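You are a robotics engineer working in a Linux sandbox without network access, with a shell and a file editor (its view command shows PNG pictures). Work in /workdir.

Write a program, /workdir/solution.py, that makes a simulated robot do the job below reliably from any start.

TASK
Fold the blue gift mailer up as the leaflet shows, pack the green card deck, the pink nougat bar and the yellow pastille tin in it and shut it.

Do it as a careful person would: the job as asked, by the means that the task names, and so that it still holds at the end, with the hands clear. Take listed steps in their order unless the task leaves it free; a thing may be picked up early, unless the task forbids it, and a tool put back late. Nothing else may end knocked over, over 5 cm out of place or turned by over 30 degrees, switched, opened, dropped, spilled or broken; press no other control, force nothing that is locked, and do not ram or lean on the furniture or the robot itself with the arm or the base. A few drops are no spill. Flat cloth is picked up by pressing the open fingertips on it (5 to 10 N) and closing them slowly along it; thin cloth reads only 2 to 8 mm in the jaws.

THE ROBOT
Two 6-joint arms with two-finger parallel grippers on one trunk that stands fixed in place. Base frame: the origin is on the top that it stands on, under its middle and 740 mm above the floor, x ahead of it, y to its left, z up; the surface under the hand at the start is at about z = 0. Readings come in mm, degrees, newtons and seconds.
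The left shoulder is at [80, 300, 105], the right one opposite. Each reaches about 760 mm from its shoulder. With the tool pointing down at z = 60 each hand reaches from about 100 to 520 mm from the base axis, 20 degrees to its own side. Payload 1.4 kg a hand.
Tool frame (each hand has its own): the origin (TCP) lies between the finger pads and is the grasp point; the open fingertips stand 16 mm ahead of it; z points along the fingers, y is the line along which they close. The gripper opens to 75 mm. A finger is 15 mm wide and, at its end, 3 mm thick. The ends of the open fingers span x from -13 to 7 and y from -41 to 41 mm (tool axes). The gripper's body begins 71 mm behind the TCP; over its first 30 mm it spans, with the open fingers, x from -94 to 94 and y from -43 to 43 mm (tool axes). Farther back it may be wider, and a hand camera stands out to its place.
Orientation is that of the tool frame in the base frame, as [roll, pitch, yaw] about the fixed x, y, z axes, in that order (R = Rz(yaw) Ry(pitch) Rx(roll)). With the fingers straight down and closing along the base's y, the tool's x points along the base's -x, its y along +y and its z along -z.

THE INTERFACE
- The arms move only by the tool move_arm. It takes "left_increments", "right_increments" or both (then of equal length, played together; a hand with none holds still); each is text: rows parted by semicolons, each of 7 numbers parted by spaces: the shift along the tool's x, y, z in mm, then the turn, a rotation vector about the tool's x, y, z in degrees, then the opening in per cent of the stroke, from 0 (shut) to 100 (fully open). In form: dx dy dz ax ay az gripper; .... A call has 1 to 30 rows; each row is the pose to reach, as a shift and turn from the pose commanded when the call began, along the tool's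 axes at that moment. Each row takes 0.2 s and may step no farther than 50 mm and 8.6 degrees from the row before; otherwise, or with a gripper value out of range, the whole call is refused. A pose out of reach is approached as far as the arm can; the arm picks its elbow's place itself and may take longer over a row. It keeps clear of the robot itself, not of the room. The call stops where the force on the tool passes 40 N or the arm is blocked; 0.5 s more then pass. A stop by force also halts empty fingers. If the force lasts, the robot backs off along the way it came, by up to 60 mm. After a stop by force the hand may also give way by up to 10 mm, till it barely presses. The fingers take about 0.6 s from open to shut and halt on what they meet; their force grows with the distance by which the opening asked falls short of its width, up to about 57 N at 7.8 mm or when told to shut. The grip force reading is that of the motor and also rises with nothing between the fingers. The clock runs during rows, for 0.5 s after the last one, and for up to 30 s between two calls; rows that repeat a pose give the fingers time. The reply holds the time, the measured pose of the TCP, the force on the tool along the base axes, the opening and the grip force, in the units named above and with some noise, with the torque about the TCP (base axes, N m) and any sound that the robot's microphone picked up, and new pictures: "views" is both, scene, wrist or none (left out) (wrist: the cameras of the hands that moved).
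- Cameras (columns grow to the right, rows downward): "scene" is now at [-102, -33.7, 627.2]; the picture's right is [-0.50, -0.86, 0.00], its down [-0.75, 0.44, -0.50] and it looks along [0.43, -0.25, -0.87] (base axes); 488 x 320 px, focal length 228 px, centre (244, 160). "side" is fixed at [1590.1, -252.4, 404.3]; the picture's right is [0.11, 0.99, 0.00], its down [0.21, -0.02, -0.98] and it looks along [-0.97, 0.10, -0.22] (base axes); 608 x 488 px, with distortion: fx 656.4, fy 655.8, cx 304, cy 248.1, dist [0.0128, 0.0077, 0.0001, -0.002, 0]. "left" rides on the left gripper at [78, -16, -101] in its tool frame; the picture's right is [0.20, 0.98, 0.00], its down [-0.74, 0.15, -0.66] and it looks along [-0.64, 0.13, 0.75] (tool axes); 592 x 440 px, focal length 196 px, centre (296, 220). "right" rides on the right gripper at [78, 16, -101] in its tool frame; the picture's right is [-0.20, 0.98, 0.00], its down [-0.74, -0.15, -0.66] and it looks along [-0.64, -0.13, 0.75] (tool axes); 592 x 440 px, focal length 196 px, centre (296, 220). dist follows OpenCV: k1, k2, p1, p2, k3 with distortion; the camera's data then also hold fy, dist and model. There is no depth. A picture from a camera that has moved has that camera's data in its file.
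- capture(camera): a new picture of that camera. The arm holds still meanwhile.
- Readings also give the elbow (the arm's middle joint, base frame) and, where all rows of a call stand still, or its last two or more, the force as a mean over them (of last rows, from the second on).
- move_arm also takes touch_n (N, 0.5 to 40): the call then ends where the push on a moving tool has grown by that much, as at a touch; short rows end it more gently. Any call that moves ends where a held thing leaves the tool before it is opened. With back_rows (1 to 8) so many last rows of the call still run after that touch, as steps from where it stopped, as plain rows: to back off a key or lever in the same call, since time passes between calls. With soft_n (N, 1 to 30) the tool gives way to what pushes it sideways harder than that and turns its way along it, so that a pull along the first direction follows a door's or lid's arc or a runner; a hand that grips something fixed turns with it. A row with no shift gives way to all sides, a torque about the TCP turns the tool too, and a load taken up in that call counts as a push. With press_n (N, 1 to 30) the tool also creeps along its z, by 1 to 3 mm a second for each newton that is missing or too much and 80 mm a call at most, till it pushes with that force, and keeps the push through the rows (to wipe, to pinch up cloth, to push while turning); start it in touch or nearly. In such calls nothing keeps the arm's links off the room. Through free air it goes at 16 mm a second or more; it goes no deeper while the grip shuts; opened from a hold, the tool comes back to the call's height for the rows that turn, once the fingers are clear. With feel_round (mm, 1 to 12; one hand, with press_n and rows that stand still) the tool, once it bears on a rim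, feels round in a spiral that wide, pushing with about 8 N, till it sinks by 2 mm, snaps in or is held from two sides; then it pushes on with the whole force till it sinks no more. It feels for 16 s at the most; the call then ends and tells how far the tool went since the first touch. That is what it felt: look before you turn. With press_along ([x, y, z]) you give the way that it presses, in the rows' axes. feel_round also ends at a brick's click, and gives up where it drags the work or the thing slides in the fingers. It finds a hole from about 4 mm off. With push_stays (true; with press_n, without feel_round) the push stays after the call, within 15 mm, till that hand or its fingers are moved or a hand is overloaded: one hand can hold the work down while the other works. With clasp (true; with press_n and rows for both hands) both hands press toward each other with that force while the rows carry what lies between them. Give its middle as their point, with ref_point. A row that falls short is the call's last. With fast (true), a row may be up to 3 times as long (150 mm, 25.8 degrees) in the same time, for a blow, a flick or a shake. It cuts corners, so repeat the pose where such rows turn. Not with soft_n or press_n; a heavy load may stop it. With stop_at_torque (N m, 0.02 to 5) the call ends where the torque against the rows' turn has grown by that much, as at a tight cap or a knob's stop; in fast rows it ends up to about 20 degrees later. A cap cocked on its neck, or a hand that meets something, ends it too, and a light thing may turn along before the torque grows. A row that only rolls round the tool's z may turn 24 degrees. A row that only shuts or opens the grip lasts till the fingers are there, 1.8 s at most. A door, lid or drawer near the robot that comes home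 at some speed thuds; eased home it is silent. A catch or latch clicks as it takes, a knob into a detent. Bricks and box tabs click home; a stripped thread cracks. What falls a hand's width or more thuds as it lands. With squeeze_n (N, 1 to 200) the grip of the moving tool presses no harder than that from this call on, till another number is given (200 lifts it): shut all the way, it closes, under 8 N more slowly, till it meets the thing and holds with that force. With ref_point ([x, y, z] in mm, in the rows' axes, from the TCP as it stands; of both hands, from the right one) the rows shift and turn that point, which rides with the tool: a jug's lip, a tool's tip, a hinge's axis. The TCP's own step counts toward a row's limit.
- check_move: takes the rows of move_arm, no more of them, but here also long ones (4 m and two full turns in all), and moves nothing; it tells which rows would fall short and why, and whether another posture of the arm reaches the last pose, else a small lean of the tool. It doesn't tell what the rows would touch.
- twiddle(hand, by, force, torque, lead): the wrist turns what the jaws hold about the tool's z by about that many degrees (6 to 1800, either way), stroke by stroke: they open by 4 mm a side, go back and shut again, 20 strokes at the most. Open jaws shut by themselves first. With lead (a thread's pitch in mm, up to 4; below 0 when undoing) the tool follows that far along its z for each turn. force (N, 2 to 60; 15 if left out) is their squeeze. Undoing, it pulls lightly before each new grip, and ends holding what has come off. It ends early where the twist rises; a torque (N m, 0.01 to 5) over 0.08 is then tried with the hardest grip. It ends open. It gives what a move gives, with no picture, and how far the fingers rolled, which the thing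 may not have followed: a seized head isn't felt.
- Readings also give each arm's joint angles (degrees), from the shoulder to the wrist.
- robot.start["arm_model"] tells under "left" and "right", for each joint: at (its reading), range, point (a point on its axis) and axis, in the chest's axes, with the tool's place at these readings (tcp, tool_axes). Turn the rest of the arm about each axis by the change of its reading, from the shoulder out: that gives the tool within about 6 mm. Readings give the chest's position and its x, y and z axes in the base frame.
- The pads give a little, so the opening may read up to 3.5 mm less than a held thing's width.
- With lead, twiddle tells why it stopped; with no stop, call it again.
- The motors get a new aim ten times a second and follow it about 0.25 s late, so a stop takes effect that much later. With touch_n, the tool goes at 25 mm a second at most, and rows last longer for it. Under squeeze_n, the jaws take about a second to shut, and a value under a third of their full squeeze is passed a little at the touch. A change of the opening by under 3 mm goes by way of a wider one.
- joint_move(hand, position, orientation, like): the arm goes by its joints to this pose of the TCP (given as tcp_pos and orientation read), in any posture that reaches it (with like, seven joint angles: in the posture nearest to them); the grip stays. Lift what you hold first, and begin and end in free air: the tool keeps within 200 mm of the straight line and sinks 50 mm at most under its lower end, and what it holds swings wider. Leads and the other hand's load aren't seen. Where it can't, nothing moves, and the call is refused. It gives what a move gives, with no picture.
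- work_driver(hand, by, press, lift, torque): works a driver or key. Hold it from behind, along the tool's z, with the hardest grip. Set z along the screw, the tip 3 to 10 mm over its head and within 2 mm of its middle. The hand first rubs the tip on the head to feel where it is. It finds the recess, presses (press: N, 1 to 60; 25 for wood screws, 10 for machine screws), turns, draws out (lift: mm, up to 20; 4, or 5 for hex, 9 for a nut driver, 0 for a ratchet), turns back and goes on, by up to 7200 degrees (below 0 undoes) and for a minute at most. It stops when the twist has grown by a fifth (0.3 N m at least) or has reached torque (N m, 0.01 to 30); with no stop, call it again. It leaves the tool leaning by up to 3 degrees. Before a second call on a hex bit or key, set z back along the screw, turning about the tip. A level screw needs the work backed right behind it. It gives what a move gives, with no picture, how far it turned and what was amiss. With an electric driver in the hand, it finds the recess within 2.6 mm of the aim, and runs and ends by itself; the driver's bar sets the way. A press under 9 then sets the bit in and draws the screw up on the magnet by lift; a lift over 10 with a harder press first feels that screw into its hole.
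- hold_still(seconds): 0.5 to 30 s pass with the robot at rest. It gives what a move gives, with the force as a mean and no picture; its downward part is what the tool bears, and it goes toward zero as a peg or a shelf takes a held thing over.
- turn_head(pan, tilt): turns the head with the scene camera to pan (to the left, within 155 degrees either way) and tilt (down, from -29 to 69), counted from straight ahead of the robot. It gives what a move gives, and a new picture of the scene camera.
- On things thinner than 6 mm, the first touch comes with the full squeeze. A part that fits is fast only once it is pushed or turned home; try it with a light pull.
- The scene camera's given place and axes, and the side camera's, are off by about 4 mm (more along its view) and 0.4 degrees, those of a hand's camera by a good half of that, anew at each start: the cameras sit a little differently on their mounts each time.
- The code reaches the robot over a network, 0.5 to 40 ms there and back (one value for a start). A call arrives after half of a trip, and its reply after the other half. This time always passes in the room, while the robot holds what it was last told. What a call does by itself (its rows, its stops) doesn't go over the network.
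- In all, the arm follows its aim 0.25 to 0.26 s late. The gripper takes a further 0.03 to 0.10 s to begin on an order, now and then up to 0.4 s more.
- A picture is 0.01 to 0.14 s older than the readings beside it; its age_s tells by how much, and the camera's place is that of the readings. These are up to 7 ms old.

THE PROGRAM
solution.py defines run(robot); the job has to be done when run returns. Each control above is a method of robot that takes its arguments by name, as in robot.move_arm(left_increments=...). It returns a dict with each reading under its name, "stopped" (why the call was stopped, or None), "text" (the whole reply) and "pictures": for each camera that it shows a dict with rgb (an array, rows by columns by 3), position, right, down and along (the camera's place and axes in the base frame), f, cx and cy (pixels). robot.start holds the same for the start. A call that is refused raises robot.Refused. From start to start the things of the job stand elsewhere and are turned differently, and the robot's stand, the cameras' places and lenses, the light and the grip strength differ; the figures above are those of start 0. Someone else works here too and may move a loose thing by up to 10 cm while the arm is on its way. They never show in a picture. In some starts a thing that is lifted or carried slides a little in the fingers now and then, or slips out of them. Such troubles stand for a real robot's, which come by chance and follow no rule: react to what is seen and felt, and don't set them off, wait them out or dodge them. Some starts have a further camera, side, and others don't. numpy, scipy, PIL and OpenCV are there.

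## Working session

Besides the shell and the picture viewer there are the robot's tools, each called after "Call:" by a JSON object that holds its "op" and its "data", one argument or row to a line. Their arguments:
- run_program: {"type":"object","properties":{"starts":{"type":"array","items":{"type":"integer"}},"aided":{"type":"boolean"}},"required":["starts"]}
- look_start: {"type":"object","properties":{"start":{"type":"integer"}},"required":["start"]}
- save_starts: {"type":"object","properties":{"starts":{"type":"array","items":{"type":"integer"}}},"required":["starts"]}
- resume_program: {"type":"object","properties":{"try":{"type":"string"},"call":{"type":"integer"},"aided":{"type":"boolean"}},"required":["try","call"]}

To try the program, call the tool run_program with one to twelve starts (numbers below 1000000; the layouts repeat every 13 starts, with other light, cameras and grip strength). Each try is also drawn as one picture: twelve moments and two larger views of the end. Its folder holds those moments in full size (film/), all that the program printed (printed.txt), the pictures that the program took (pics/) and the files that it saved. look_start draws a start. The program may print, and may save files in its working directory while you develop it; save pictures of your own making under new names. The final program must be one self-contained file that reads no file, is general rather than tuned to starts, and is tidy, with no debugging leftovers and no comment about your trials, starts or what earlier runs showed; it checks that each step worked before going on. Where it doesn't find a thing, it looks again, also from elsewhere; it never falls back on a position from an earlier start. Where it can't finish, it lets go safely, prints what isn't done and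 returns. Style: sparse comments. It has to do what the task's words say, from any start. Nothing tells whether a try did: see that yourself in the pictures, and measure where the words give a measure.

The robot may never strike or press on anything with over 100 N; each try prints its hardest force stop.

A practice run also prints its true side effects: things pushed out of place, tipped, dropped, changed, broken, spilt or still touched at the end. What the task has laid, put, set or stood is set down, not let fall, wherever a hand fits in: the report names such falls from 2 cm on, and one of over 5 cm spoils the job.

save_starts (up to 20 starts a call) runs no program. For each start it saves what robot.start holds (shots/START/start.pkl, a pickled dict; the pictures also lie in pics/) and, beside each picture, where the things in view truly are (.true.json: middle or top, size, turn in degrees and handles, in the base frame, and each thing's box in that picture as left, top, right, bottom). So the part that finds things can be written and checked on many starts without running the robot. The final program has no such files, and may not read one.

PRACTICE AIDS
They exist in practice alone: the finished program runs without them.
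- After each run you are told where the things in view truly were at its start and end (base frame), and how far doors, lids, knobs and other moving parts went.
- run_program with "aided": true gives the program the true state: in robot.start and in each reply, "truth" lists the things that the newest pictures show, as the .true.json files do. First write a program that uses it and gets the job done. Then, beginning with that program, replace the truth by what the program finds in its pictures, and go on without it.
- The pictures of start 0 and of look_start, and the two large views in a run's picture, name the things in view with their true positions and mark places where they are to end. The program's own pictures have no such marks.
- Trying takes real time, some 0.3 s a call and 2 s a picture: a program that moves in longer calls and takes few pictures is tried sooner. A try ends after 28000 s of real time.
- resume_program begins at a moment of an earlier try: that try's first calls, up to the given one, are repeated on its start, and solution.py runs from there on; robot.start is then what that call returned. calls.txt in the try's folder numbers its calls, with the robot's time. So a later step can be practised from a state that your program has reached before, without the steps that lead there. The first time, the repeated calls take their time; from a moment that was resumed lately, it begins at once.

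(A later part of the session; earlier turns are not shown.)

```bash
cd /workdir && cat src/f_sides.py
```

```text
# ---------------------------------------------------------------- ears and side walls

EAR_PLACE = (228, 45, -96)
SIDE_PLACE = (236, 28, -82)
# A right hand's azimuth, lean and spin at the start, in the middle and at the end of folding each ear.
EAR_ATTITUDES = {"back": ((180, 66, 250), (139, 53, 255), (119, 49, 256)),
                 "front": ((150, 34, 240), (145, 28, 226), (140, 22, 211))}
EAR_BENDS = {"back": 171, "front": 165}
SPREAD = 58
TIPPING = 56
LEANING = 84
# The right hand astride a rolled wall, so deep that its palm bears on the wall's top.
ASTRIDE = tool((90, 17, 15), 180, 0, -90) @ turn(-34 * Y)
TIPPING_GRIPS = [tool((30, -54, 51), 180, lean, 180) for lean in (0, 10)]


def own(hand, angles):
    """The angles of the mailer as the right hand would meet them in this hand's place."""
    return {name.replace(hand, "@").replace(OTHER[hand], "left").replace("@", "right"): angle
            for name, angle in angles.items()}


def sided(side, place):
    return np.array(place if side == "right" else (place[0], -place[1], -180 - place[2]))


def place_near(rig, usual, ease, enough=15):
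    """A free pose of the mailer that weighs ease of work against the distance from the usual x, y and yaw."""
    places = [box for reach in np.array([(25, 35, 10), (45, 80, 20), (80, 170, 35)])
              for box in free_places(rig, rig.belief.angles, PANELS["base"][3], 250, usual - reach, usual + reach)]
    scored = []
    for box in sorted(places, key=lambda box: way_length(box, planar(*usual))):
        cost = way_length(box, planar(*usual)) / 20
        if any(score >= enough - cost for score, _ in scored):
            break
        scored.append((min(enough, ease(box)) - cost, box))
    return rig.best(scored, lambda pair: pair[0], enough)[1][1]


def work_place(rig, hand, usual, poses, later_ease=lambda box: np.inf):
    """A pose of the mailer near the usual one at which a hand reaches its poses while the other holds it."""
    def ease(box):
        least, grip = grip_ease(rig, holder, [box], belief.angles["front"], SIDE_GRIPS)
        held = belief.aim(holder, on_wall(holder, box, belief.angles["front"], grip))[0]
        return min(least, later_ease(box), rig.ease(hand, poses(box), rig.room(hand, 0, rig.fixtures, held, -30)))

    belief, holder = rig.belief, OTHER[hand]
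    return place_near(rig, sided(hand, usual), ease)


def on_ear(hand, wall, angles, angle):
    """The hand's pose in the mailer's frame that holds an ear at this angle."""
    attitude = tool((0, 0, 0), *[np.interp(angle, (0, 80, 168), values) for values in zip(*EAR_ATTITUDES[wall])])
    ear, spot = f"right {wall} ear", (126, 86 if wall == "back" else -88)
    return mirrored(hand, against([ear], {**own(hand, angles), ear: angle}, spot, attitude))


def fold_ear(rig, hand, wall):
    belief, ear = rig.belief, f"{hand} {wall} ear"

    def pose(angle):
        return belief.box @ on_ear(hand, wall, belief.angles, angle)

    start = belief.angles[ear] - 18
    rig.travel(hand, pose(start) @ shift(z=-25), 0)
    check(rig, hand, moved=1)
    with contextlib.suppress(Trouble):
        rig.go(hand, *[Step(pose(angle), speed=80) for angle in np.linspace(start, EAR_BENDS[wall], 9)], Step(wait=3))
    rig.go(hand, *[Step(pose(angle)) for angle in (140, 115, 90, 62)], Step(pose(62) @ shift(z=-25)))
    for crease in (wall, f"{hand} wing"):
        belief.expect(crease, belief.angles[crease], 5)
    if gauge(rig, ear, (0, 110), hand, "scene") < 62:
        raise Trouble(f"the {ear} does not stay in")


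def fold_ears(rig, hand):
    holder, angles = OTHER[hand], rig.belief.angles
    poses = [on_ear(hand, wall, angles, angle) @ shift(z=-back) for wall, most in EAR_BENDS.items()
             for angle, back in ((-18, 25), (-18, 0), (15, 0), (62, 25), (most, 0))]
    rig.travel(hand, REST)
    bring(rig, holder, work_place(rig, hand, EAR_PLACE, lambda box: box @ poses), grips=SIDE_GRIPS)
    for wall in EAR_ATTITUDES:
        fold_ear(rig, hand, wall)
    let_go(rig, holder)


def at_side(hand, box, tip, lean, tilt, opening):
    """The step that brings a hand's inner fingertip to this place beside the mailer."""
    azimuth = 180 + np.interp(tip[0], (110, 190), (0, 9 - SIGN[hand] * heading(box[:, 1])))
    pose = tool(tip, azimuth, lean, -90) @ turn(-tilt * Y) @ shift(y=-opening / 2)
    return Step(box @ mirrored(hand, pose), opening, 70)


def lifting(angle, out=0):
    """The right hand bearing the side wall's three panels at this angle; it opens as they come up."""
    x, _, z = apply(turn(-angle * Y, 93 * X), (216 + out, 0, -2))
    return (x, -17, z), *(np.interp(angle, (20, 50, 80), values) for values in ((56, 60, 65), (5, 5, 16), (0, 0, 72)))


def rolling(angle):
    """The right hand turning the inner wall over the top by this angle while it backs the outer wall."""
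    radius = np.interp(angle, (25, 110, 180), (52, 57, 52))
    x, z = 88 - radius * sin(angle) + 3 * cos(angle), 77 + radius * cos(angle) + 3 * sin(angle)
    across = 94 - x, max(z - 58, np.interp(angle, (110, 150), (10, 0)))
    y, tilt = (np.interp(angle, (30, 75, 135, 165), values) for values in ((-17, -17, 17, 17), (23, 33, 40, 35)))
    return (x, y, z), heading(across), tilt, norm(across)


def over_ears(back, tilt, ear=91):
    """The open right hand with a finger across the top of each ear; a tilt lifts the front finger off."""
    spot = apply(fold({"back": back, "right back ear": ear})["right back ear"], (111, 124.5, PIVOT))
    return turn(-tilt * X, spot) @ tool(spot, 180, 66, 180) @ turn(16 * X) @ shift(-5, SPREAD / 2 + 1.5, 11)


def bear_evenly(rig, hand):
    """Presses and rolls the bracing hand until its front finger bears as much as the other."""
    axis = rig.belief.box[:3, 0]
    for _ in range(12):
        if rig.pose(hand)[2, 3] < over_ears(90, 0)[2, 3] - 14:
            raise Trouble(f"the {hand} hand slipped off the ears")
        if rig.force(hand)[2] < 6:
            rig.go(hand, Step(rig.pushing(hand, rig.goal(hand), -3 * Z)))
        elif rig.reply[hand + "_wrist_torque"] @ axis > 0.02:
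            rig.go(hand, Step(shift(z=-0.4) @ turn(axis, rig.pose(hand)[:3, 3]) @ rig.goal(hand)))
        else:
            return


def brace_walls(rig, hand):
    """Holds the front and back walls upright by two ears. Else the other ears do not fit into the side wall."""
    belief, other = rig.belief, OTHER[hand]

    def pose(*state):
        return belief.box @ mirrored(hand, over_ears(*state))

    def pressed(force, *state):
        return Step(rig.pushing(hand, pose(*state), -force * Z - belief.box[:3, 1]), speed=50)

    rig.go(other, holding(rig, other)(belief.box, 90))
    belief.expect("front", 90, 2)
    rig.travel(hand, shift(z=25) @ pose(max(85, belief.angles["back"] + 15), 7), SPREAD)
    check(rig, hand, other, moved=1)
    states = np.linspace((belief.angles["back"], 7, belief.angles[f"{hand} back ear"]), (93, 7, 98), 5)
    rig.go(hand, Step(shift(z=8) @ pose(*states[0])), Step(pose(*states[0])), *[pressed(7, *state) for state in states])
    rig.go(hand, pressed(13, 93, 6, 98))
    bear_evenly(rig, hand)
    let_go(rig, other)
    check(rig, hand, other, "scene", moved=2, spans={"front": (66, 94), "back": (50, 94)})
    if min(belief.angles["front"], belief.angles["back"]) < 81:
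        raise Trouble("the front and back walls do not stand upright")


def tipped(side, angle):
    return turn(SIGN[side] * angle * Y, SIGN[side] * 93 * X)


def tip_over(rig, hand):
    """Tips the mailer onto a flat side wall, which then stands high enough for a finger to get under it."""
    belief, tilts = rig.belief, [tipped(hand, angle) for angle in np.linspace(0, TIPPING, 7)]
    shape = rim_points(belief.angles)
    sweep = np.vstack([apply(tilt, shape[shape[:, 2] > 20]) for tilt in tilts[2::2]])

    def ease(box):
        return min(fixture_gap(rig, apply(box, sweep)),
                   grip_ease(rig, hand, box @ tilts[::2], belief.angles["front"], TIPPING_GRIPS)[0])

    rig.travel(OTHER[hand], REST)
    place = place_near(rig, sided(hand, SIDE_PLACE), ease, 25)
    hold = bring(rig, hand, place, place @ tilts[::2], TIPPING_GRIPS)
    steps = [hold(belief.box @ tilt) for tilt in tilts]
    rig.go(hand, *steps, Step(wait=3), *steps[::-1])
    let_go(rig, hand)
    if gauge(rig, f"{hand} outer", (0, 60), hand, "scene") < 10:
        raise Trouble(f"the {hand} wall did not come up")


def rolled(belief, side):
    return belief.angles[f"{side} top"] > 80


def side_place(rig, hand):
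    def bracing_ease(box):
        return min(grip_ease(rig, hand, [box], rig.belief.angles["front"], SIDE_GRIPS)[0],
                   rig.ease(OTHER[hand], [box @ mirrored(OTHER[hand], over_ears(92, 0))]))

    course = lifting(18, 45), lifting(18), lifting(50), *map(rolling, (25, 110, 180))
    return work_place(rig, hand, SIDE_PLACE, lambda box: [at_side(hand, box, *c).goal for c in course],
                      lambda box: np.inf if rolled(rig.belief, OTHER[hand]) else bracing_ease(box))


def raise_side(rig, hand):
    other = OTHER[hand]
    tip_over(rig, hand)
    if rolled(rig.belief, other):
        rig.travel(hand, REST)
        bring(rig, other, side_place(rig, hand), grips=SIDE_GRIPS)
    else:
        bring(rig, hand, side_place(rig, hand), grips=SIDE_GRIPS)
        brace_walls(rig, other)


def expect_side(belief, side, angles, spread):
    for crease, angle in zip(("outer", "top", "inner"), angles):
        belief.expect(f"{side} {crease}", angle, spread)


def roll_side(rig, hand):
    """Stands a side wall up and folds its top over the ears, which then keep the front and back nearly upright."""
    belief, other = rig.belief, OTHER[hand]
    bracing, under = not rolled(belief, other), max(4, belief.angles[f"{hand} outer"] - 9)
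    rig.travel(hand, at_side(hand, belief.box, *lifting(under, 45)).goal, 0)
    for place in [*map(lifting, np.linspace(under, 90, 8)), *map(rolling, (30, 45, 60, 75))]:
        if bracing:
            bear_evenly(rig, other)
        rig.go(hand, at_side(hand, belief.box, *place), squeeze_n=20)
    expect_side(belief, hand, (90, 64, 11), 4)
    if bracing:
        lifted = shift(z=12) @ rig.pose(other)
        rig.go(other, Step(lifted, speed=40), Step(lifted @ shift(-30, 0, -40)))
        for wall in EAR_BENDS:
            belief.expect(wall, LEANING - 1, 1)


def pinch(rig, hand, *steps):
    """Squeezes a rolled wall during these steps and eases off again. Returns how thin the wall became."""
    with contextlib.suppress(Trouble):
        rig.go(hand, Step(opening=0, wait=1), *steps, squeeze_n=20)
    width = rig.width(hand)
    rig.go(hand, Step(opening=width + 4.5, wait=0.4))
    return width


def seat_tabs(rig, hand):
    """Presses a rolled wall down with the palm while pinches lead its tabs into their slots."""
    box = rig.belief.box
    pose = box @ shift((inv(box) @ rig.pose(hand))[0, 3] - 90 * SIGN[hand]) @ mirrored(hand, ASTRIDE)
    rig.go(hand, Step(shift(z=7) @ pose, speed=40))
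    idle = rig.force(hand)[2]
    for depth in range(-2, 11, 3):
        rig.go(hand, Step(rig.pushing(hand, shift(z=-depth) @ pose, -6 * Z), speed=40))
        if rig.force(hand)[2] > idle + 6:
            break
    push = 6
    for force in (12, 18, 23, 27, 29, 29):
        pose[2, 3] = rig.pose(hand)[2, 3]
        push = min(force + 4, push + force - rig.force(hand)[2])
        pinch(rig, hand, Step(rig.pushing(hand, pose, -push * Z), speed=15))
    rig.go(hand, Step(shift(z=3) @ rig.pose(hand), speed=40))


def lock_side(rig, hand):
    belief, other, inner = rig.belief, OTHER[hand], f"{hand} inner"
    hold = take_front(rig, other, [], SIDE_GRIPS)
    steps = [at_side(hand, belief.box, *rolling(angle)) for angle in range(60, 181, 15)]
    if norm((rig.pose(hand) - steps[1].goal)[:3, 3]) > 60:
        rig.travel(hand, shift(*belief.box[:3, :3] @ (20 * SIGN[hand], 0, 25)) @ steps[0].goal, steps[0].opening)
        rig.go(hand, Step(shift(z=-25) @ rig.goal(hand)), steps[0])
    rig.go(hand, *steps[1:], squeeze_n=20)
    # Two leaning walls would prop the top up with their ears.
    rig.go(other, hold(belief.box, 91))
    any(pinch(rig, hand) < 10.5 for _ in range(5))
    seat_tabs(rig, hand)
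    rig.go(other, hold(belief.box, LEANING))
    rig.go(hand, Step(opening=30, wait=0.6), Step(rig.pose(hand) @ shift(z=-85)))
    let_go(rig, other)
    belief.expect("front", LEANING, 1)
    belief.expect("back", LEANING, 2)
    views = rig.look("scene", other)
    state = max(((90, 90, 90), (82, 43, 75)), key=lambda angles: likeness(
        views, belief.panels(dict(zip((f"{hand} outer", f"{hand} top", inner), angles))), inner))
    expect_side(belief, hand, state, 0.3 if state[1] == 90 else 5)
    check(rig, "scene", *HANDS, moved=3)
    if state[1] < 90:
        raise Trouble(f"the tabs of the {hand} wall do not hold")
```

```bash
cd /workdir && cat src/c_rig.py
```

```text
# ---------------------------------------------------------------- moving

# A goal is a pose, reached on a straight line, or six joint angles, or None to stay.
Step = namedtuple("Step", "goal opening speed wait", defaults=(None, None, 100, 0))
ROW = 0.2
STIFFNESS = 1000 * np.array([300, 400, 440, 17, 14, 12])
REST = np.array([-25.0, -20, 112, 72, 90, 0])


def tool(tip, azimuth, lean=0.0, spin=0.0):
    """A hand whose fingers lean from straight down towards the azimuth. With no spin its camera is on top."""
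    return shift(*tip) @ turn(azimuth * Z) @ turn(-lean * Y) @ turn(180 * X) @ turn(spin * Z)


def mirrored(hand, pose):
    """The left hand's counterpart of a right hand's pose in the mailer's frame."""
    return pose if hand == "right" else np.diag([-1, 1, 1, 1]) @ pose @ np.diag([1, -1, 1, 1])


FINGER_BALLS = np.array([[0, 1, -4, 4], [-4, 2, -16, 8], [-3, 3, -31, 8], [-20, 3, -31, 8], [-5, 6, -49, 11],
                         [-22, 6, -49, 11], [-39, 6, -51, 11], [-7, 10, -69, 14], [-32, 10, -69, 14],
                         [-57, 10, -70, 14], [-81, 10, -79, 14]], float)
PALM_BALLS = np.array([[x, y, -95, 20] for x in (-79, -56, -32, -9) for y in (-26, 0, 26)]
                      + [[-45, 0, z, 35] for z in (-130, -158, -186)] + [[20, 0, -132, 15], [45, 0, -132, 15]], float)


def arm_balls(hand, q, tip, opening):
    """Spheres that fill a hand and its arm; those of the fingers come first."""
    finger = FINGER_BALLS + [0, opening / 2, 0, 0]
    balls = np.vstack([finger, finger * [1, -1, 1, 1], PALM_BALLS, [83, 16 * SIGN[hand], -127, 28]])
    chain = links(hand, q)
    arm = [apply(chain[3], [(0, 0, -WRIST), (20, 0, -35), (48, 0, 0)]),
           apply(chain[1], [(-60, 0, z) for z in range(0, 250, 50)]),
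           apply(chain[0], [(0, 0, z) for z in range(0, 270, 53)])]
    return np.vstack([np.c_[apply(tip, balls[:, :3]), balls[:, 3]], np.c_[np.vstack(arm), np.full(14, 38)]])


def slab(pose, corners):
    low, high = corners.min(0), corners.max(0)
    return pose @ shift(*(low + high) / 2), (high - low) / 2


def strips(name):
    """Slabs that together cover a panel; a wing's slanted edge takes several."""
    edge = SAMPLES[OWNERS == list(PANELS).index(name)]
    bounds = np.linspace(edge[:, 0].min(), edge[:, 0].max(), 6 if "wing" in name else 2)
    return [slab(np.eye(4), edge[(edge[:, 0] > a - 2) & (edge[:, 0] < b + 2)]) for a, b in zip(bounds, bounds[1:])]


STRIPS = [(name, *strip) for name in PANELS for strip in strips(name)]
FEET = np.array([[0, 0, 0], *[shoulder(hand) * [1, 1, 0] for hand in HANDS]])
BODY = [slab(shift(30) @ turn(-19.5 * Y), cuboid((-15, 15), (-15, 15), (0, 640))),
        slab(np.eye(4), cuboid((-42, 42), (-42, 42), (0, 50))),
        *[slab(shift(*foot), cuboid((-42, 42), (-42, 42), (0, 140))) for foot in FEET[1:]]]


class Rig:
    """The robot with what it believes about itself and the things round it."""

    def __init__(self, robot):
        self.robot, self.reply, self.belief = robot, dict(robot.start), Belief()
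        self.asked = {hand: self.joints(hand) for hand in HANDS}
        self.openings = {hand: self.width(hand) for hand in HANDS}
        self.adrift = set(HANDS)
        self.fixtures = list(BODY)
        self.items, self.loads, self.packed = {}, {}, []
        self.table, self.work_areas = None, []
        self.random = np.random.default_rng(0)

    def joints(self, hand):
        return np.delete(self.reply[hand + "_joint angles"], 2)

    def width(self, hand):
        return self.reply[hand + "_opening"]

    def force(self, hand):
        return np.array(self.reply[hand + "_contact_force"])

    def pose(self, hand):
        return self.belief.hand(hand, self.joints(hand))

    def goal(self, hand):
        return self.belief.hand(hand, self.asked[hand])

    def call(self, control, **arguments):
        """Uses one of the robot's controls and returns the views that come with the reply."""
        reply = getattr(self.robot, control)(**arguments)
        self.reply = {**{key: self.reply[key] for key in self.robot.start}, **reply}
        state = [{hand: read(hand) for hand in HANDS} for read in (self.joints, self.width)]
        return [self.belief.mount(View(name, picture, *state))
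                for name, picture in (reply.get("pictures") or {}).items() if name in PART]

    def look(self, *cameras):
        return [view for camera in cameras for view in self.call("capture", camera=camera)]

    def rows(self, plans):
        """Joint angles and openings, row by row; the hands take their n-th steps together."""
        rows = {hand: [(self.asked[hand], self.openings[hand])] for hand in plans}
        for steps in itertools.zip_longest(*plans.values(), fillvalue=Step()):
            courses, count = [], 1
            for hand, step in zip(plans, steps):
                course = self.course(hand, rows[hand][-1][0], step.goal)
                marks = [links(hand, course(share))[4] for share in np.linspace(0, 1, 7)]
                for a, b in zip(marks, marks[1:]):
                    way = max(norm((b - a)[:3, 3]), min(5.8, step.speed / 20) * norm(turn_of(inv(a) @ b)))
                    count = max(count, int(np.ceil(6 * way / (step.speed * ROW))))
                courses.append(course)
            for hand, step, course in zip(plans, steps, courses):
                opening = rows[hand][-1][1]
                change = 0 if step.opening is None else step.opening - opening
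                levels = max(1, abs(change) // 3.2)
                rows[hand] += [(course(i / count), opening + change * np.ceil(levels * i / count) / levels)
                               for i in range(1, count + 1)]
                rows[hand] += rows[hand][-1:] * round(max(s.wait for s in steps) / ROW)
        return rows

    def reach(self, hand, goal):
        q, margin = (goal, 1) if goal.ndim == 1 else self.belief.aim(hand, goal)
        if margin < 0:
            raise Trouble(f"the {hand} hand cannot reach its place")
        return q

    def course(self, hand, q, goal):
        if goal is None or goal.ndim == 1:
            return lambda share: q if goal is None else q + share * (goal - q)
        start = self.belief.hand(hand, q)
        return lambda share: self.reach(hand, blend(start, goal, share))

    def increments(self, hand, rows):
        back, lines = inv(links(hand, self.asked[hand])[4] @ TIP_TO_TCP), []
        for q, opening in rows:
            change = back @ links(hand, q)[4] @ TIP_TO_TCP
            row = *change[:3, 3], *turn_of(change), np.clip(100 * opening / STROKE, 0, 100)
            lines.append(" ".join(f"{value:.3f}" for value in row))
        return "; ".join(lines)

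    def move(self, plans, **options):
        """Plays lists of steps by hand. A row that falls short in clear space is asked again with a slight lean."""
        rows, spare = self.rows(plans), 5
        while (count := min(31, *map(len, rows.values())) - 1) > 0:
            texts = {hand + "_increments": self.increments(hand, rows[hand][1:count + 1]) for hand in plans}
            for hand in plans:
                self.asked[hand], self.openings[hand] = rows[hand][count]
            self.call("move_arm", **texts, **options)
            short = {key.split()[0]: int(re.search(r"\d+", text)[0])
                     for key, text in self.reply.items() if "out of reach" in key}
            for hand in plans:
                rows[hand] = rows[hand][min([count, *short.values()]):]
                self.asked[hand], self.openings[hand] = rows[hand][0]
            for hand in HANDS if self.reply["stopped"] else short:
                self.asked[hand] = self.joints(hand) - self.give(
                    hand, self.joints(hand), self.force(hand), self.reply[hand + "_wrist_torque"], TIP_TO_TCP)
                self.adrift.add(hand)
            spare -= len(short)
            if self.reply["stopped"] or spare < 0 or any(
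                    self.room(hand, self.width(hand), [], floor=-99)(rows[hand][0][0]) < 5 for hand in short):
                raise Trouble(f"a move ended early: {self.reply['stopped'] or 'out of reach'}")
            for hand in plans if short else ():
                q, opening = rows[hand][0]
                leaning = q + self.random.normal(0, [0, 0, 0, 0.1, 0.1, 0.3])
                rows[hand][:1] = [(via, opening) for via in np.linspace(self.asked[hand], leaning, 3)]

    def go(self, hand, *steps, **options):
        self.move({hand: steps}, **options)

    def anchor(self, hand):
        """Makes the robot's commanded pose known again after a stop."""
        if hand in self.adrift:
            tcp = links(hand, self.asked[hand])[4] @ TIP_TO_TCP
            angles = Rotation.from_matrix(tcp[:3, :3]).as_euler("xyz", degrees=True)
            with contextlib.suppress(self.robot.Refused):
                self.call("joint_move", hand=hand, position=tcp[:3, 3].tolist(), orientation=angles.tolist())
                self.adrift.remove(hand)

    def obstacles(self, panels=None, skip=()):
        panels = self.belief.panels() if panels is None else panels
        return (self.fixtures + [(panels[name] @ pose, half) for name, pose, half in STRIPS if name not in skip]
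                + [slab(pose, item_corners(name)) for name, pose in self.items.items() if name not in skip])

    def room(self, hand, opening, obstacles=None, other_q=None, floor=0.0, berth=1.0):
        """A function that tells how clear of everything an arm is at given joint angles."""
        other = OTHER[hand]
        other_q = self.asked[other] if other_q is None else other_q
        theirs = arm_balls(other, other_q, self.belief.hand(other, other_q), self.openings[other])
        guard = guard_balls(other, other_q)
        slabs = [(shift(z=floor - 500), [2000, 2000, 500])] + (self.obstacles() if obstacles is None else obstacles)
        backs, halves = inv([pose for pose, _ in slabs]), np.array([half for _, half in slabs])

        def clearance(q):
            tip = self.belief.hand(hand, q)
            balls = arm_balls(hand, q, tip, opening)[:-6]
            if hand in self.loads:
                load = cuboid((-0.4, 0, 0.4), (-0.35, 0.35), (0,)) * ITEMS[self.loads[hand]]
                balls = np.vstack([balls, np.c_[apply(tip, load), np.full(len(load), 16)]])
            local = balls[:, :3] @ backs[:, :3, :3].transpose(0, 2, 1) + backs[:, None, :3, 3]
            things = norm(np.maximum(abs(local) - halves[:, None], 0), axis=2) - balls[:, 3]
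            wrist = apply(links(hand, q)[3], [(-55, 0, 10)])
            return min(things.min(), balls_gap(balls, theirs) / berth, 2 * body_gap(hand, q) + 4,
                       balls_gap(guard_balls(hand, q), guard) + 2, fixture_gap(self, wrist) - 48)
        return clearance

    def route(self, hand, end, clearance):
        """Joint angles to pass through on a clear way to the end."""
        start = self.asked[hand]
        needs = [(q, clearance(q) - 3) for q in (start, end)]

        def free(q):
            ways = [(need, abs(q - near).max()) for near, need in needs]
            return clearance(q) > min(14, *(max(need + way / 4, min(0, need + way)) for need, way in ways))

        def open_way(a, b):
            shares = np.linspace(0, 1, 3 + int((abs(b - a) * [2, 2, 2, 1.3, 1, 0.7]).max() / 4))[1:-1]
            return all(free(a + share * (b - a)) for share in self.random.permutation(shares))

        if open_way(start, end):
            return [end]
        trees = [[[start]], [[end]]]
        for attempt in range(1500):
            spread = min(1.5, 0.3 + attempt / 100) * np.array([20, 18, 18, 22, 22, 25])
            via = start + self.random.uniform() * (end - start) + self.random.normal([0, -0.7, 0, 0, 0, 0]) * spread
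            via = np.clip(via, np.maximum(LOW + 4, [-70, -30, 40, -90, 0, -120]), HIGH - 4)
            if not free(via):
                continue
            joined = [next((way + [via] for way in sorted(tree, key=lambda w: norm(w[-1] - via) + 30 * len(w))[:3]
                            if open_way(way[-1], via)), None) for tree in trees]
            if all(joined):
                return joined[0][1:] + joined[1][-2::-1]
            for tree, way in zip(trees, joined):
                tree += [way] if way else []
        raise Trouble(f"the {hand} hand finds no clear way")

    def travel(self, hand, goal, opening=None):
        """Goes through free air to a pose or to joint angles."""
        end, opening = self.reach(hand, goal), self.openings[hand] if opening is None else opening
        if abs(end - self.asked[hand]).max() < 0.01 and opening == self.openings[hand]:
            return
        way = self.route(hand, end, self.room(hand, self.width(hand) if hand in self.loads else opening, berth=3))
        self.go(hand, Step(opening=opening), *[Step(q, speed=220) for q in way])
        self.anchor(hand)

    def rest(self):
        for hand in sorted(HANDS, key=lambda hand: self.asked[hand][1]):
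            self.travel(hand, REST)

    def ease(self, hand, poses, clearance=None):
        """The least of the joint margins and clearances at these poses."""
        least = np.inf
        for pose in poses:
            q, margin = self.belief.aim(hand, pose)
            least = min(least, 2 * margin, clearance(q) if clearance and margin > 0 else 2 * body_gap(hand, q) + 4)
            if least < -10:
                break
        return least

    def best(self, options, score, enough=10):
        """The first option that scores enough, or else the one that scores most."""
        scored = []
        for option in options:
            scored.append((score(option), option))
            if scored[-1][0] >= enough:
                break
        if not scored:
            raise Trouble("there is no room to work")
        return max(scored, key=lambda pair: pair[0])

    @staticmethod
    def give(hand, q, force, torque=(0, 0, 0), point=np.eye(4)):
        """How far the soft joints give under a force and a torque at a point of the hand."""
        here, *nudged = [links(hand, q + d)[4] @ point for d in 0.01 * np.eye(7, 6, -1)]
        work = [np.degrees((pose - here)[:3, 3] @ force) + 1000 * turn_of(pose @ inv(here)) @ torque for pose in nudged]
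        return np.degrees(work) / 0.01 / STIFFNESS

    def pushing(self, hand, pose, force):
        """The pose to ask of the soft arm so that it stays at a pose while it exerts a force."""
        q = self.belief.aim(hand, pose)[0]
        return self.belief.hand(hand, q + self.give(hand, q, force))

    def touch(self, hand, pose, level):
        """Lowers the fingertips from just above a pose onto a surface at a known level. Returns the pose on it."""
        idle, tips = self.force(hand)[2], cuboid((-5, 5), np.array([-1, 1]) * (self.width(hand) / 2 + 1.5), (0,))
        pose = shift(z=level - apply(pose, tips)[:, 2].min()) @ pose
        for depth in range(0, 21, 3):
            self.go(hand, Step(self.pushing(hand, shift(z=-depth) @ pose, -8 * Z), speed=40))
            if self.force(hand)[2] - idle > 5 and (self.pose(hand) - self.goal(hand))[2, 3] > 2:
                break
        else:
            raise Trouble(f"the {hand} hand feels nothing under it")
        q, sunk = self.joints(hand), level - (1.8 if self.width(hand) > 5 else 0.5)
        self.belief.learn(hand, lambda e: apply(self.belief.hand(hand, q, e), tips)[:, 2].min() - sunk, 0.4)
        return pose

    def press(self, hand, pose, level, force):
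        """Pushes straight down on a surface with about that force."""
        pose = self.touch(hand, pose, level)
        self.go(hand, Step(self.pushing(hand, pose, -force * Z), speed=40))
        if force > 15:
            self.go(hand, Step(self.pushing(hand, pose, self.force(hand) * [0.8, 0.8, 0] - force * Z), speed=40))
```

```bash
cd /workdir && (time ./rs 3 11 11 2>&1 | tail -30 | cut -c1-220); ./mk 11 11 068_start3 moves=1
```

```text
failed
resume at call 296
real	0m7.622s
user	0m7.383s
sys	0m0.090s
```

```bash
cd /workdir && ./so 3 11 30 200; cat so; cat dev/trace.py
```

```text
== 11 lock the left wall
> lock_side left call 284 t459
 !! 285 sound a click
 > seat_tabs left call 288 t467
 !! 299 stopp stopped in row 1 (left hand): force
FAILED ['run:66', '<lambda>:16', 'lock_side:264', 'seat_tabs:249', 'pinch:231', 'go:166', 'move:159'] Trouble('a move ended early: stopped in row 1 (left hand): force')
end t481.2 {'Lfin-left outer': 24, 'Lfin-left inner': 22, 'Rfin-front': 9, 'Lheel-left outer': 18, 'Lheel-left inner': 17, 'Lhous-left top': 74} box [236.2 -28.7 -98.8] t0 l[-6. 0.9 0.1] r[-7.7 1.5 0.
items ([423.4, 389.7, 8.1], -0.3, 0) ([229.0, -412.0, 8.0], 85.0, 0) ([36.9, -469.6, 8.0], 0.0, 0)
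#!/bin/bash
# so seed|rundir stage : compact log
f=tmp/s$1/out.txt; [ -f $f ] || f=$(ls runs/$1*/out.txt | tail -1)
grep -A900 "== ${2:-0} " $f | grep -v '^ *[<>] gauge' | tail -n ${3:-60} | sed 's/  */ /g;s/\[ /[/g' | cut -c1-${4:-200}


# ================= development tracing (not part of the final program)
import pickle, time, traceback, os, functools
np.set_printoptions(precision=1, suppress=True, linewidth=220)
DEV = dict(out=None, truth={}, n=0, log=[], depth=0, ims=[], dir='.', first=0, last=99, state=None)
def say(*a): print(' ' * DEV['depth'] + ' '.join(map(str, a)), file=DEV['out'], flush=True)
def short(n): return ''.join(w[0] for w in n.split()) if ' ' in n else n[0].upper()
TRUE_NAMES = {'front wall': 'front', 'back wall': 'back', 'tuck flap': 'tuck', 'lid tuck': 'tuck'}
for _s in HANDS: TRUE_NAMES.update({f'{_s} outer wall': f'{_s} outer', f'{_s} wall top': f'{_s} top', f'{_s} inner wall': f'{_s} inner', f'front {_s} ear': f'{_s} front ear', f'back {_s} ear': f'{_s} back ear', f'{_s} lid wing': f'{_s} wing', f'lid {_s} wing': f'{_s} wing'})
def true_line(rig):
    T, B = DEV['truth'], rig.belief; b = T.get('base'); o = []
    if b and 'centre' in b: o.append('box %s err %s z%.0f t%s' % (B.mean[PLACE], np.r_[B.mean[PLACE][:2] - b['centre'][:2], wrap(B.mean[PLACE][2] - b['yaw'])], b['centre'][2], b.get('tilt')))
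    if (type(rig.robot).__name__ == 'Sim'): o[-1:] = ['box %s t%s' % (B.mean[PLACE], b['tilt'])] + ['%s%s' % (h[0], (inv(B.box) @ rig.pose(h) - inv(planar(*b['centre'][:2], b['yaw'])) @ rig.robot.body(h + 'tip'))[:3, 3]) for h in HANDS if rig.asked[h][0] > 0]
    for c in CREASES:
        t = T.get(c, {}).get('now', np.nan)
        if abs(t) > 2 or abs(B.angles[c]) > 2: o.append('%s %.0f/%.0f' % (short(c), B.angles[c], t))
    return ' '.join(o)
_call, _fit = Rig.call, Belief.fit
def call(self, control, **k):
    v = _call(self, control, **k); r = self.reply; DEV['n'] += 1; DEV['rig'] = self
    for t in r.get('truth') or []:
        n = t['name'].replace('blue gift mailer', '').strip() or 'base'; DEV['truth'][TRUE_NAMES.get(n, n)] = t
    odd = {a: b for a, b in r.items() if 'reach' in a or a == 'sound' or a == 'stopped' and b}
    if odd: say('!!', DEV['n'], *[a[:5] + ' ' + str(b).replace('the arm would ', '') for a, b in odd.items()])
    if control == 'move_arm' and DEV.get('moves'):
        T = DEV['truth']; b = T.get('base', {}); old = DEV.setdefault('old', {}); ch = ['%s%.0f' % (short(c), T[c]['now']) for c in CREASES if 'now' in T.get(c, {}) and abs(T[c]['now'] - old.get(c, 0)) > 1.5 and not old.update({c: T[c]['now']})]
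        say('m', DEV['n'], 't%.0f' % r['clock'], *['%s d%s F%s o%.1f' % (h[0], (self.pose(h) - self.goal(h))[:3, 3].round().astype(int), self.force(h).round().astype(int), self.width(h)) for h in HANDS if h + '_increments' in k or DEV['moves'] > 1], '|', *['%.0f' % x for x in (*b.get('centre', ()), b.get('yaw', 0), b.get('tilt') or 0)], *ch)
    if not (type(self.robot).__name__ == 'Sim'): DEV['log'].append(dict(r, n=DEV['n'], mean=self.belief.mean.copy(), cov=self.belief.cov.copy() if v else None, asked=dict(self.asked), openings=dict(self.openings), more=dict(items=dict(self.items), loads=dict(self.loads), packed=list(self.packed)), pictures={a.name: r['pictures'][a.name] for a in v}))
    return v
def fit(self, views):
    m = _fit(self, views); say('fit', DEV['n'], ''.join(v.name[0] for v in views), '%.2f' % m, true_line(DEV['rig']))
    for v in views:
        im = v.rgb[..., ::-1].astype(np.uint8).copy(); im[cv2.morphologyEx(v.hidden, cv2.MORPH_GRADIENT, np.ones((2, 2))) > 0] = (0, 255, 255); px, n, *_ = self.contour(v)
        if len(px):
            for p, f in zip(px, self.edge_offsets(v, px, n, np.full(len(px), 2.5))[1]): cv2.circle(im, tuple(np.round(p).astype(int)), 1, (0, 255, 0) if f else (0, 0, 255), -1)
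        cv2.imwrite('%s/ov_%03d_%s.jpg' % (DEV['dir'], DEV['n'], v.name[0]), im if v.name == 'scene' else im[::-1, ::-1])
    return m
Rig.call, Belief.fit = call, fit
def brief(a):
    if isinstance(a, np.ndarray) and a.shape == (4, 4): return str(np.r_[a[:3, 3], heading(a[:, 0])].round())
    if isinstance(a, list) and len(a) > 5 or getattr(a, 'ndim', 0) > 2: return '..'
    if isinstance(a, (list, tuple)): return '(' + ','.join(map(brief, a[:3])) + ')'
    return '%.1f' % a if isinstance(a, float) else '' if callable(a) else str(a)[:30]
def traced(f):
    @functools.wraps(f)
    def g(rig, *a, **k):
        say('>', f.__name__, *map(brief, a), 'call', DEV['n'], 't%.0f' % rig.reply['clock']); DEV['depth'] += 1
        try: r = f(rig, *a, **k)
        finally: DEV['depth'] -= 1
        if r is not None and not callable(r): say('<', f.__name__, brief(r))
        if (type(rig.robot).__name__ == 'Sim'):
            h = {k: round(v) for k, v in rig.robot.hits.items() if v > 1}; rig.robot.hits.clear()
            if h: say('  hits', h)
        return r
    return g
for _n, _f in list(globals().items()):
    if type(_f).__name__ == 'function' and _f.__code__.co_varnames[:1] == ('rig',) and _n not in ('true_line', 'work_place', 'side_place', 'pinch', 'bear_evenly', 'place_near', 'check', 'holds', 'inside_table', 'fixture_gap', 'note_items', 'slide_way', 'clear_area', 'locate_blank', 'best_stroke', 'set_aside', 'let_go', 'pin_down', 'holding', 'free_places', 'take_front', 'behind_wing', 'behind_corner', 'flattest', 'swing_back') and 'ease' not in _n: globals()[_n] = traced(_f)
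def run(robot):
    DEV['out'] = DEV['out'] or open(DEV['dir'] + '/out.txt', 'w'); rig = DEV['rig'] = Rig(robot)
    if DEV['state']:
        s = pickle.loads(DEV['state']); DEV['n'] = s.pop('n'); rig.belief.__dict__.update(s.pop('belief')); rig.__dict__.update(s)
    try:
        for i, (name, stage) in enumerate(STAGES):
            if not DEV['first'] <= i <= DEV['last']: continue
            t = time.process_time(); say('==', i, name); stage(rig)
            say('== done', i, 'call', DEV['n'], 't%.0f' % rig.reply['clock'], 'cpu%.0f' % (time.process_time() - t))
            s = {k: v for k, v in rig.__dict__.items() if k not in ('robot', 'reply')}; s.update(belief=rig.belief.__dict__, n=DEV['n']); pickle.dump(s, open(f"{DEV['dir']}/state{i + 1}.pkl", 'wb'))
            if (type(robot).__name__ == 'Sim'): pickle.dump(robot.__dict__, open(f"{DEV['dir']}/sim{i + 1}.pkl", 'wb'))
        say('ALL DONE')
    except Exception as e: say('FAILED', [f'{f.name}:{f.lineno}' for f in traceback.extract_tb(e.__traceback__) if f.name != 'g'], repr(e)); print('failed')
    finally:
        say('end', 't%.1f' % rig.reply['clock'], {k: round(v) for k, v in vars(robot).get('hits', {}).items() if v > 1}, true_line(rig)); say('items', *[(t.get('centre'), t.get('yaw'), t.get('tilt')) for k, t in DEV['truth'].items() if k in ITEMS])
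        if DEV['log']: pickle.dump(DEV['log'], open('log.pkl', 'wb'))
```

Call:
{"op": "resume_program", "data": {
  "try": "068_start3",
  "call": 296,
  "aided": true
}}

```text
start 3: the program ran to its end; ended at 592 s after 28 calls; force stops 1, the hardest at 43 N; side effects: none; picture: runs/069_start3/film.png
truly, at the start (base frame, mm): blue gift mailer middle [184.0, 52.0, 2.0], turned -112.0 degrees; green card deck middle [422.0, 190.0, 8.0], turned 55.0 degrees; blue gift mailer inside top [188.0, 50.0, 3.0], turned -112.0 degrees; pink nougat bar middle [229.0, -412.0, 8.0], turned 85.0 degrees; yellow pastille tin middle [254.0, -214.0, 8.0], turned 125.0 degrees; mailer leaflet middle [428.0, -342.0, 133.0], turned -94.0 degrees; blue gift mailer left inner wall middle [262.0, 246.0, 2.0], turned to 0.0 degrees (shut 90.0, open 0.0); blue gift mailer left wall top middle [248.0, 209.0, 2.0], turned to 0.0 degrees (shut 90.0, open 0.0); blue gift mailer right lid wing middle [309.0, -116.0, 2.0], turned to 0.0 degrees (shut 90.0, open 0.0); blue gift mailer left back ear middle [309.0, 124.0, 2.0], turned to 0.0 degrees (shut 90.0, open 0.0); blue gift mailer left outer wall middle [233.0, 172.0, 2.0], turned to -0.0 degrees (shut 90.0, open 0.0); blue gift mailer left lid wing middle [391.0, 86.0, 2.0], turned to 0.0 degrees (shut 90.0, open 0.0); blue gift mailer right back ear middle [224.0, -87.0, 2.0], turned to 0.0 degrees (shut 90.0, open 0.0); blue gift mailer right inner wall middle [106.0, -142.0, 2.0], turned to 0.0 degrees (shut 90.0, open 0.0); blue gift mailer right wall top middle [121.0, -106.0, 2.0], turned to 0.0 degrees (shut 90.0, open 0.0); blue gift mailer left front ear middle [144.0, 191.0, 2.0], turned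 to -0.0 degrees (shut 90.0, open 0.0)
truly, at the end (base frame, mm): blue gift mailer middle [227.0, -35.0, 2.0], turned -100.0 degrees; green card deck middle [424.0, 365.0, 8.0], turned 120.0 degrees; blue gift mailer inside top [231.0, -35.0, 3.0], turned -100.0 degrees; pink nougat bar middle [229.0, -412.0, 8.0], turned 85.0 degrees; yellow pastille tin middle [73.0, -467.0, 8.0], turned 0.0 degrees; blue gift mailer left wall top middle [242.0, 54.0, 75.0], turned to 89.9 degrees (shut 90.0, open 0.0); blue gift mailer left front ear middle [210.0, 60.0, 38.0], turned to 89.4 degrees (shut 90.0, open 0.0); blue gift mailer left inner wall middle [242.0, 50.0, 39.0], turned to 89.5 degrees (shut 90.0, open 0.0); blue gift mailer left outer wall middle [243.0, 57.0, 38.0], turned to 89.6 degrees (shut 90.0, open 0.0); blue gift mailer right wall top middle [212.0, -124.0, 75.0], turned to 87.6 degrees (shut 90.0, open 0.0); blue gift mailer right front ear middle [180.0, -118.0, 38.0], turned to 89.4 degrees (shut 90.0, open 0.0); blue gift mailer left back ear middle [276.0, 48.0, 39.0], turned to 89.4 degrees (shut 90.0, open 0.0); blue gift mailer right inner wall middle [213.0, -120.0, 39.0], turned to 91.8 degrees (shut 90.0, open 0.0); blue gift mailer front wall middle [171.0, -25.0, 38.0], turned to 85.6 degrees (shut 90.0, open 0.0); blue gift mailer right outer wall middle [211.0, -127.0, 38.0], turned to 89.6 degrees (shut 90.0, open 0.0); blue gift mailer left lid wing middle [313.0, 61.0, 126.0], turned to -1.2 degrees (shut 90.0, open 0.0)
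truly, parts that move: blue gift mailer left inner wall turns from 90 (shut) to 0 (open) degrees: 0 at the start, 0 to 109.5 on the way, 89.5 at the end; blue gift mailer left wall top turns from 90 (shut) to 0 (open) degrees: 0 at the start, -0.1 to 90.1 on the way, 89.9 at the end; blue gift mailer right lid wing turns from 90 (shut) to 0 (open) degrees: 0 at the start, 0 to 0.7 on the way, 0.7 at the end; blue gift mailer left back ear turns from 90 (shut) to 0 (open) degrees: 0 at the start, 0 to 97.1 on the way, 89.4 at the end; blue gift mailer left outer wall turns from 90 (shut) to 0 (open) degrees: -0 at the start, -0 to 91 on the way, 89.6 at the end; blue gift mailer left lid wing turns from 90 (shut) to 0 (open) degrees: 0 at the start, -1.5 to 0 on the way, -1.2 at the end; blue gift mailer right back ear turns from 90 (shut) to 0 (open) degrees: 0 at the start, 0 to 91.1 on the way, 89.4 at the end; blue gift mailer right inner wall turns from 90 (shut) to 0 (open) degrees: 0 at the start, 0 to 111.8 on the way, 91.8 at the end
```

```bash
cd /workdir && ./so 069 11 60 200
```

```text
== 11 lock the left wall
> lock_side left call 296 t547
 m 297 t551 l d[0 -6 2] F[0 -3 1] o35.4 | 233 -36 2 -99 0 F84 B84 lfe90 lbe89 lo89 lt90 li69 rfe89 ro90 rt88 ri91
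 m 298 t552 r d[2 1 2] F[-1 0 0] o2.6 | 234 -34 3 -99 1 F90 li77 rbe90
 m 299 t554 l d[1 -1 2] F[-1 2 0] o10.1 | 234 -36 2 -99 0 lt69 li110
 m 300 t555 l d[0 0 1] F[0 -2 0] o15.2 | 234 -36 2 -99 0
 > seat_tabs left call 300 t555
 m 301 t556 l d[1 0 0] F[-2 1 -1] o15.2 | 234 -36 2 -99 0
 m 302 t557 l d[2 -3 2] F[-2 2 5] o15.4 | 234 -36 2 -99 0
 m 303 t558 l d[2 -3 4] F[-3 3 13] o15.4 | 234 -37 2 -99 0
 m 304 t560 l d[1 -4 4] F[0 0 13] o8.8 | 234 -37 2 -99 0 lt73 li108
 m 305 t561 l d[1 -6 4] F[-2 -1 8] o13.6 | 234 -37 2 -99 0 lt80 li99
 m 306 t564 l d[12 -16 11] F[0 0 19] o8.8 | 234 -37 2 -99 0
 m 307 t566 l d[12 -16 11] F[0 -2 17] o12.8 | 234 -37 2 -99 0 lt84 li96
 m 308 t568 l d[17 -18 13] F[-3 -1 22] o8.8 | 234 -37 2 -99 0 lt88 li92
 m 309 t570 l d[16 -21 13] F[0 -2 21] o13.6 | 234 -37 2 -99 0 li90
 m 310 t573 l d[21 -24 16] F[2 0 33] o8.8 | 234 -37 2 -99 0 lt90
 m 311 t574 l d[21 -26 16] F[1 -1 31] o12.8 | 234 -37 2 -99 0
 !! 312 stopp stopped in row 8 (left hand): the force on the tool passed its limit at 43 N (the readings are from after the stop); the commanded pose is now the measured one
 m 312 t577 l d[23 -27 26] F[-2 4 21] o8.8 | 234 -37 2 -99 0
 m 313 t578 l d[0 -3 5] F[-2 1 19] o12.8 | 234 -37 2 -99 0
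 m 314 t584 l d[27 -31 16] F[0 -2 28] o8.8 | 234 -37 2 -99 0
 m 315 t585 l d[26 -33 16] F[2 -3 29] o13.4 | 234 -37 2 -99 0
 m 316 t586 l d[5 -5 5] F[1 -2 11] o13.6 | 234 -37 2 -99 0
 m 317 t588 r d[-2 1 1] F[2 -1 1] o2.6 | 231 -38 3 -101 1 F86
 m 318 t590 l d[-3 2 -3] F[0 0 -1] o29.7 | 227 -36 2 -100 0
 m 319 t592 r d[-5 1 -1] F[0 0 -2] o33.7 | 227 -35 2 -100 0
 fit 324 slr 0.92 box [229.2 -30.3 -98.3] err [2.2 4.7 1.7] z2 t0 F 84/86 B 84/84 lfe 97/89 lbe 90/89 lo 90/90 lt 90/90 li 90/90 rfe 95/89 rbe 92/89 rw 6/nan ro 90/90 rt 90/88 ri 90/92
== done 11 call 324 t592 cpu1
ALL DONE
end t591.9 {} box [229.2 -30.3 -98.3] err [2.2 4.7 1.7] z2 t0 F 84/86 B 84/84 lfe 97/89 lbe 90/89 lo 90/90 lt 90/90 li 90/90 rfe 95/89 rbe 92/89 rw 6/nan ro 90/90 rt 90/88 ri 90/92
items ([424.0, 365.0, 8.0], 120.0, 0) ([229.0, -412.0, 8.0], 85.0, 0) ([73.0, -467.0, 8.0], 0.0, 0)
```

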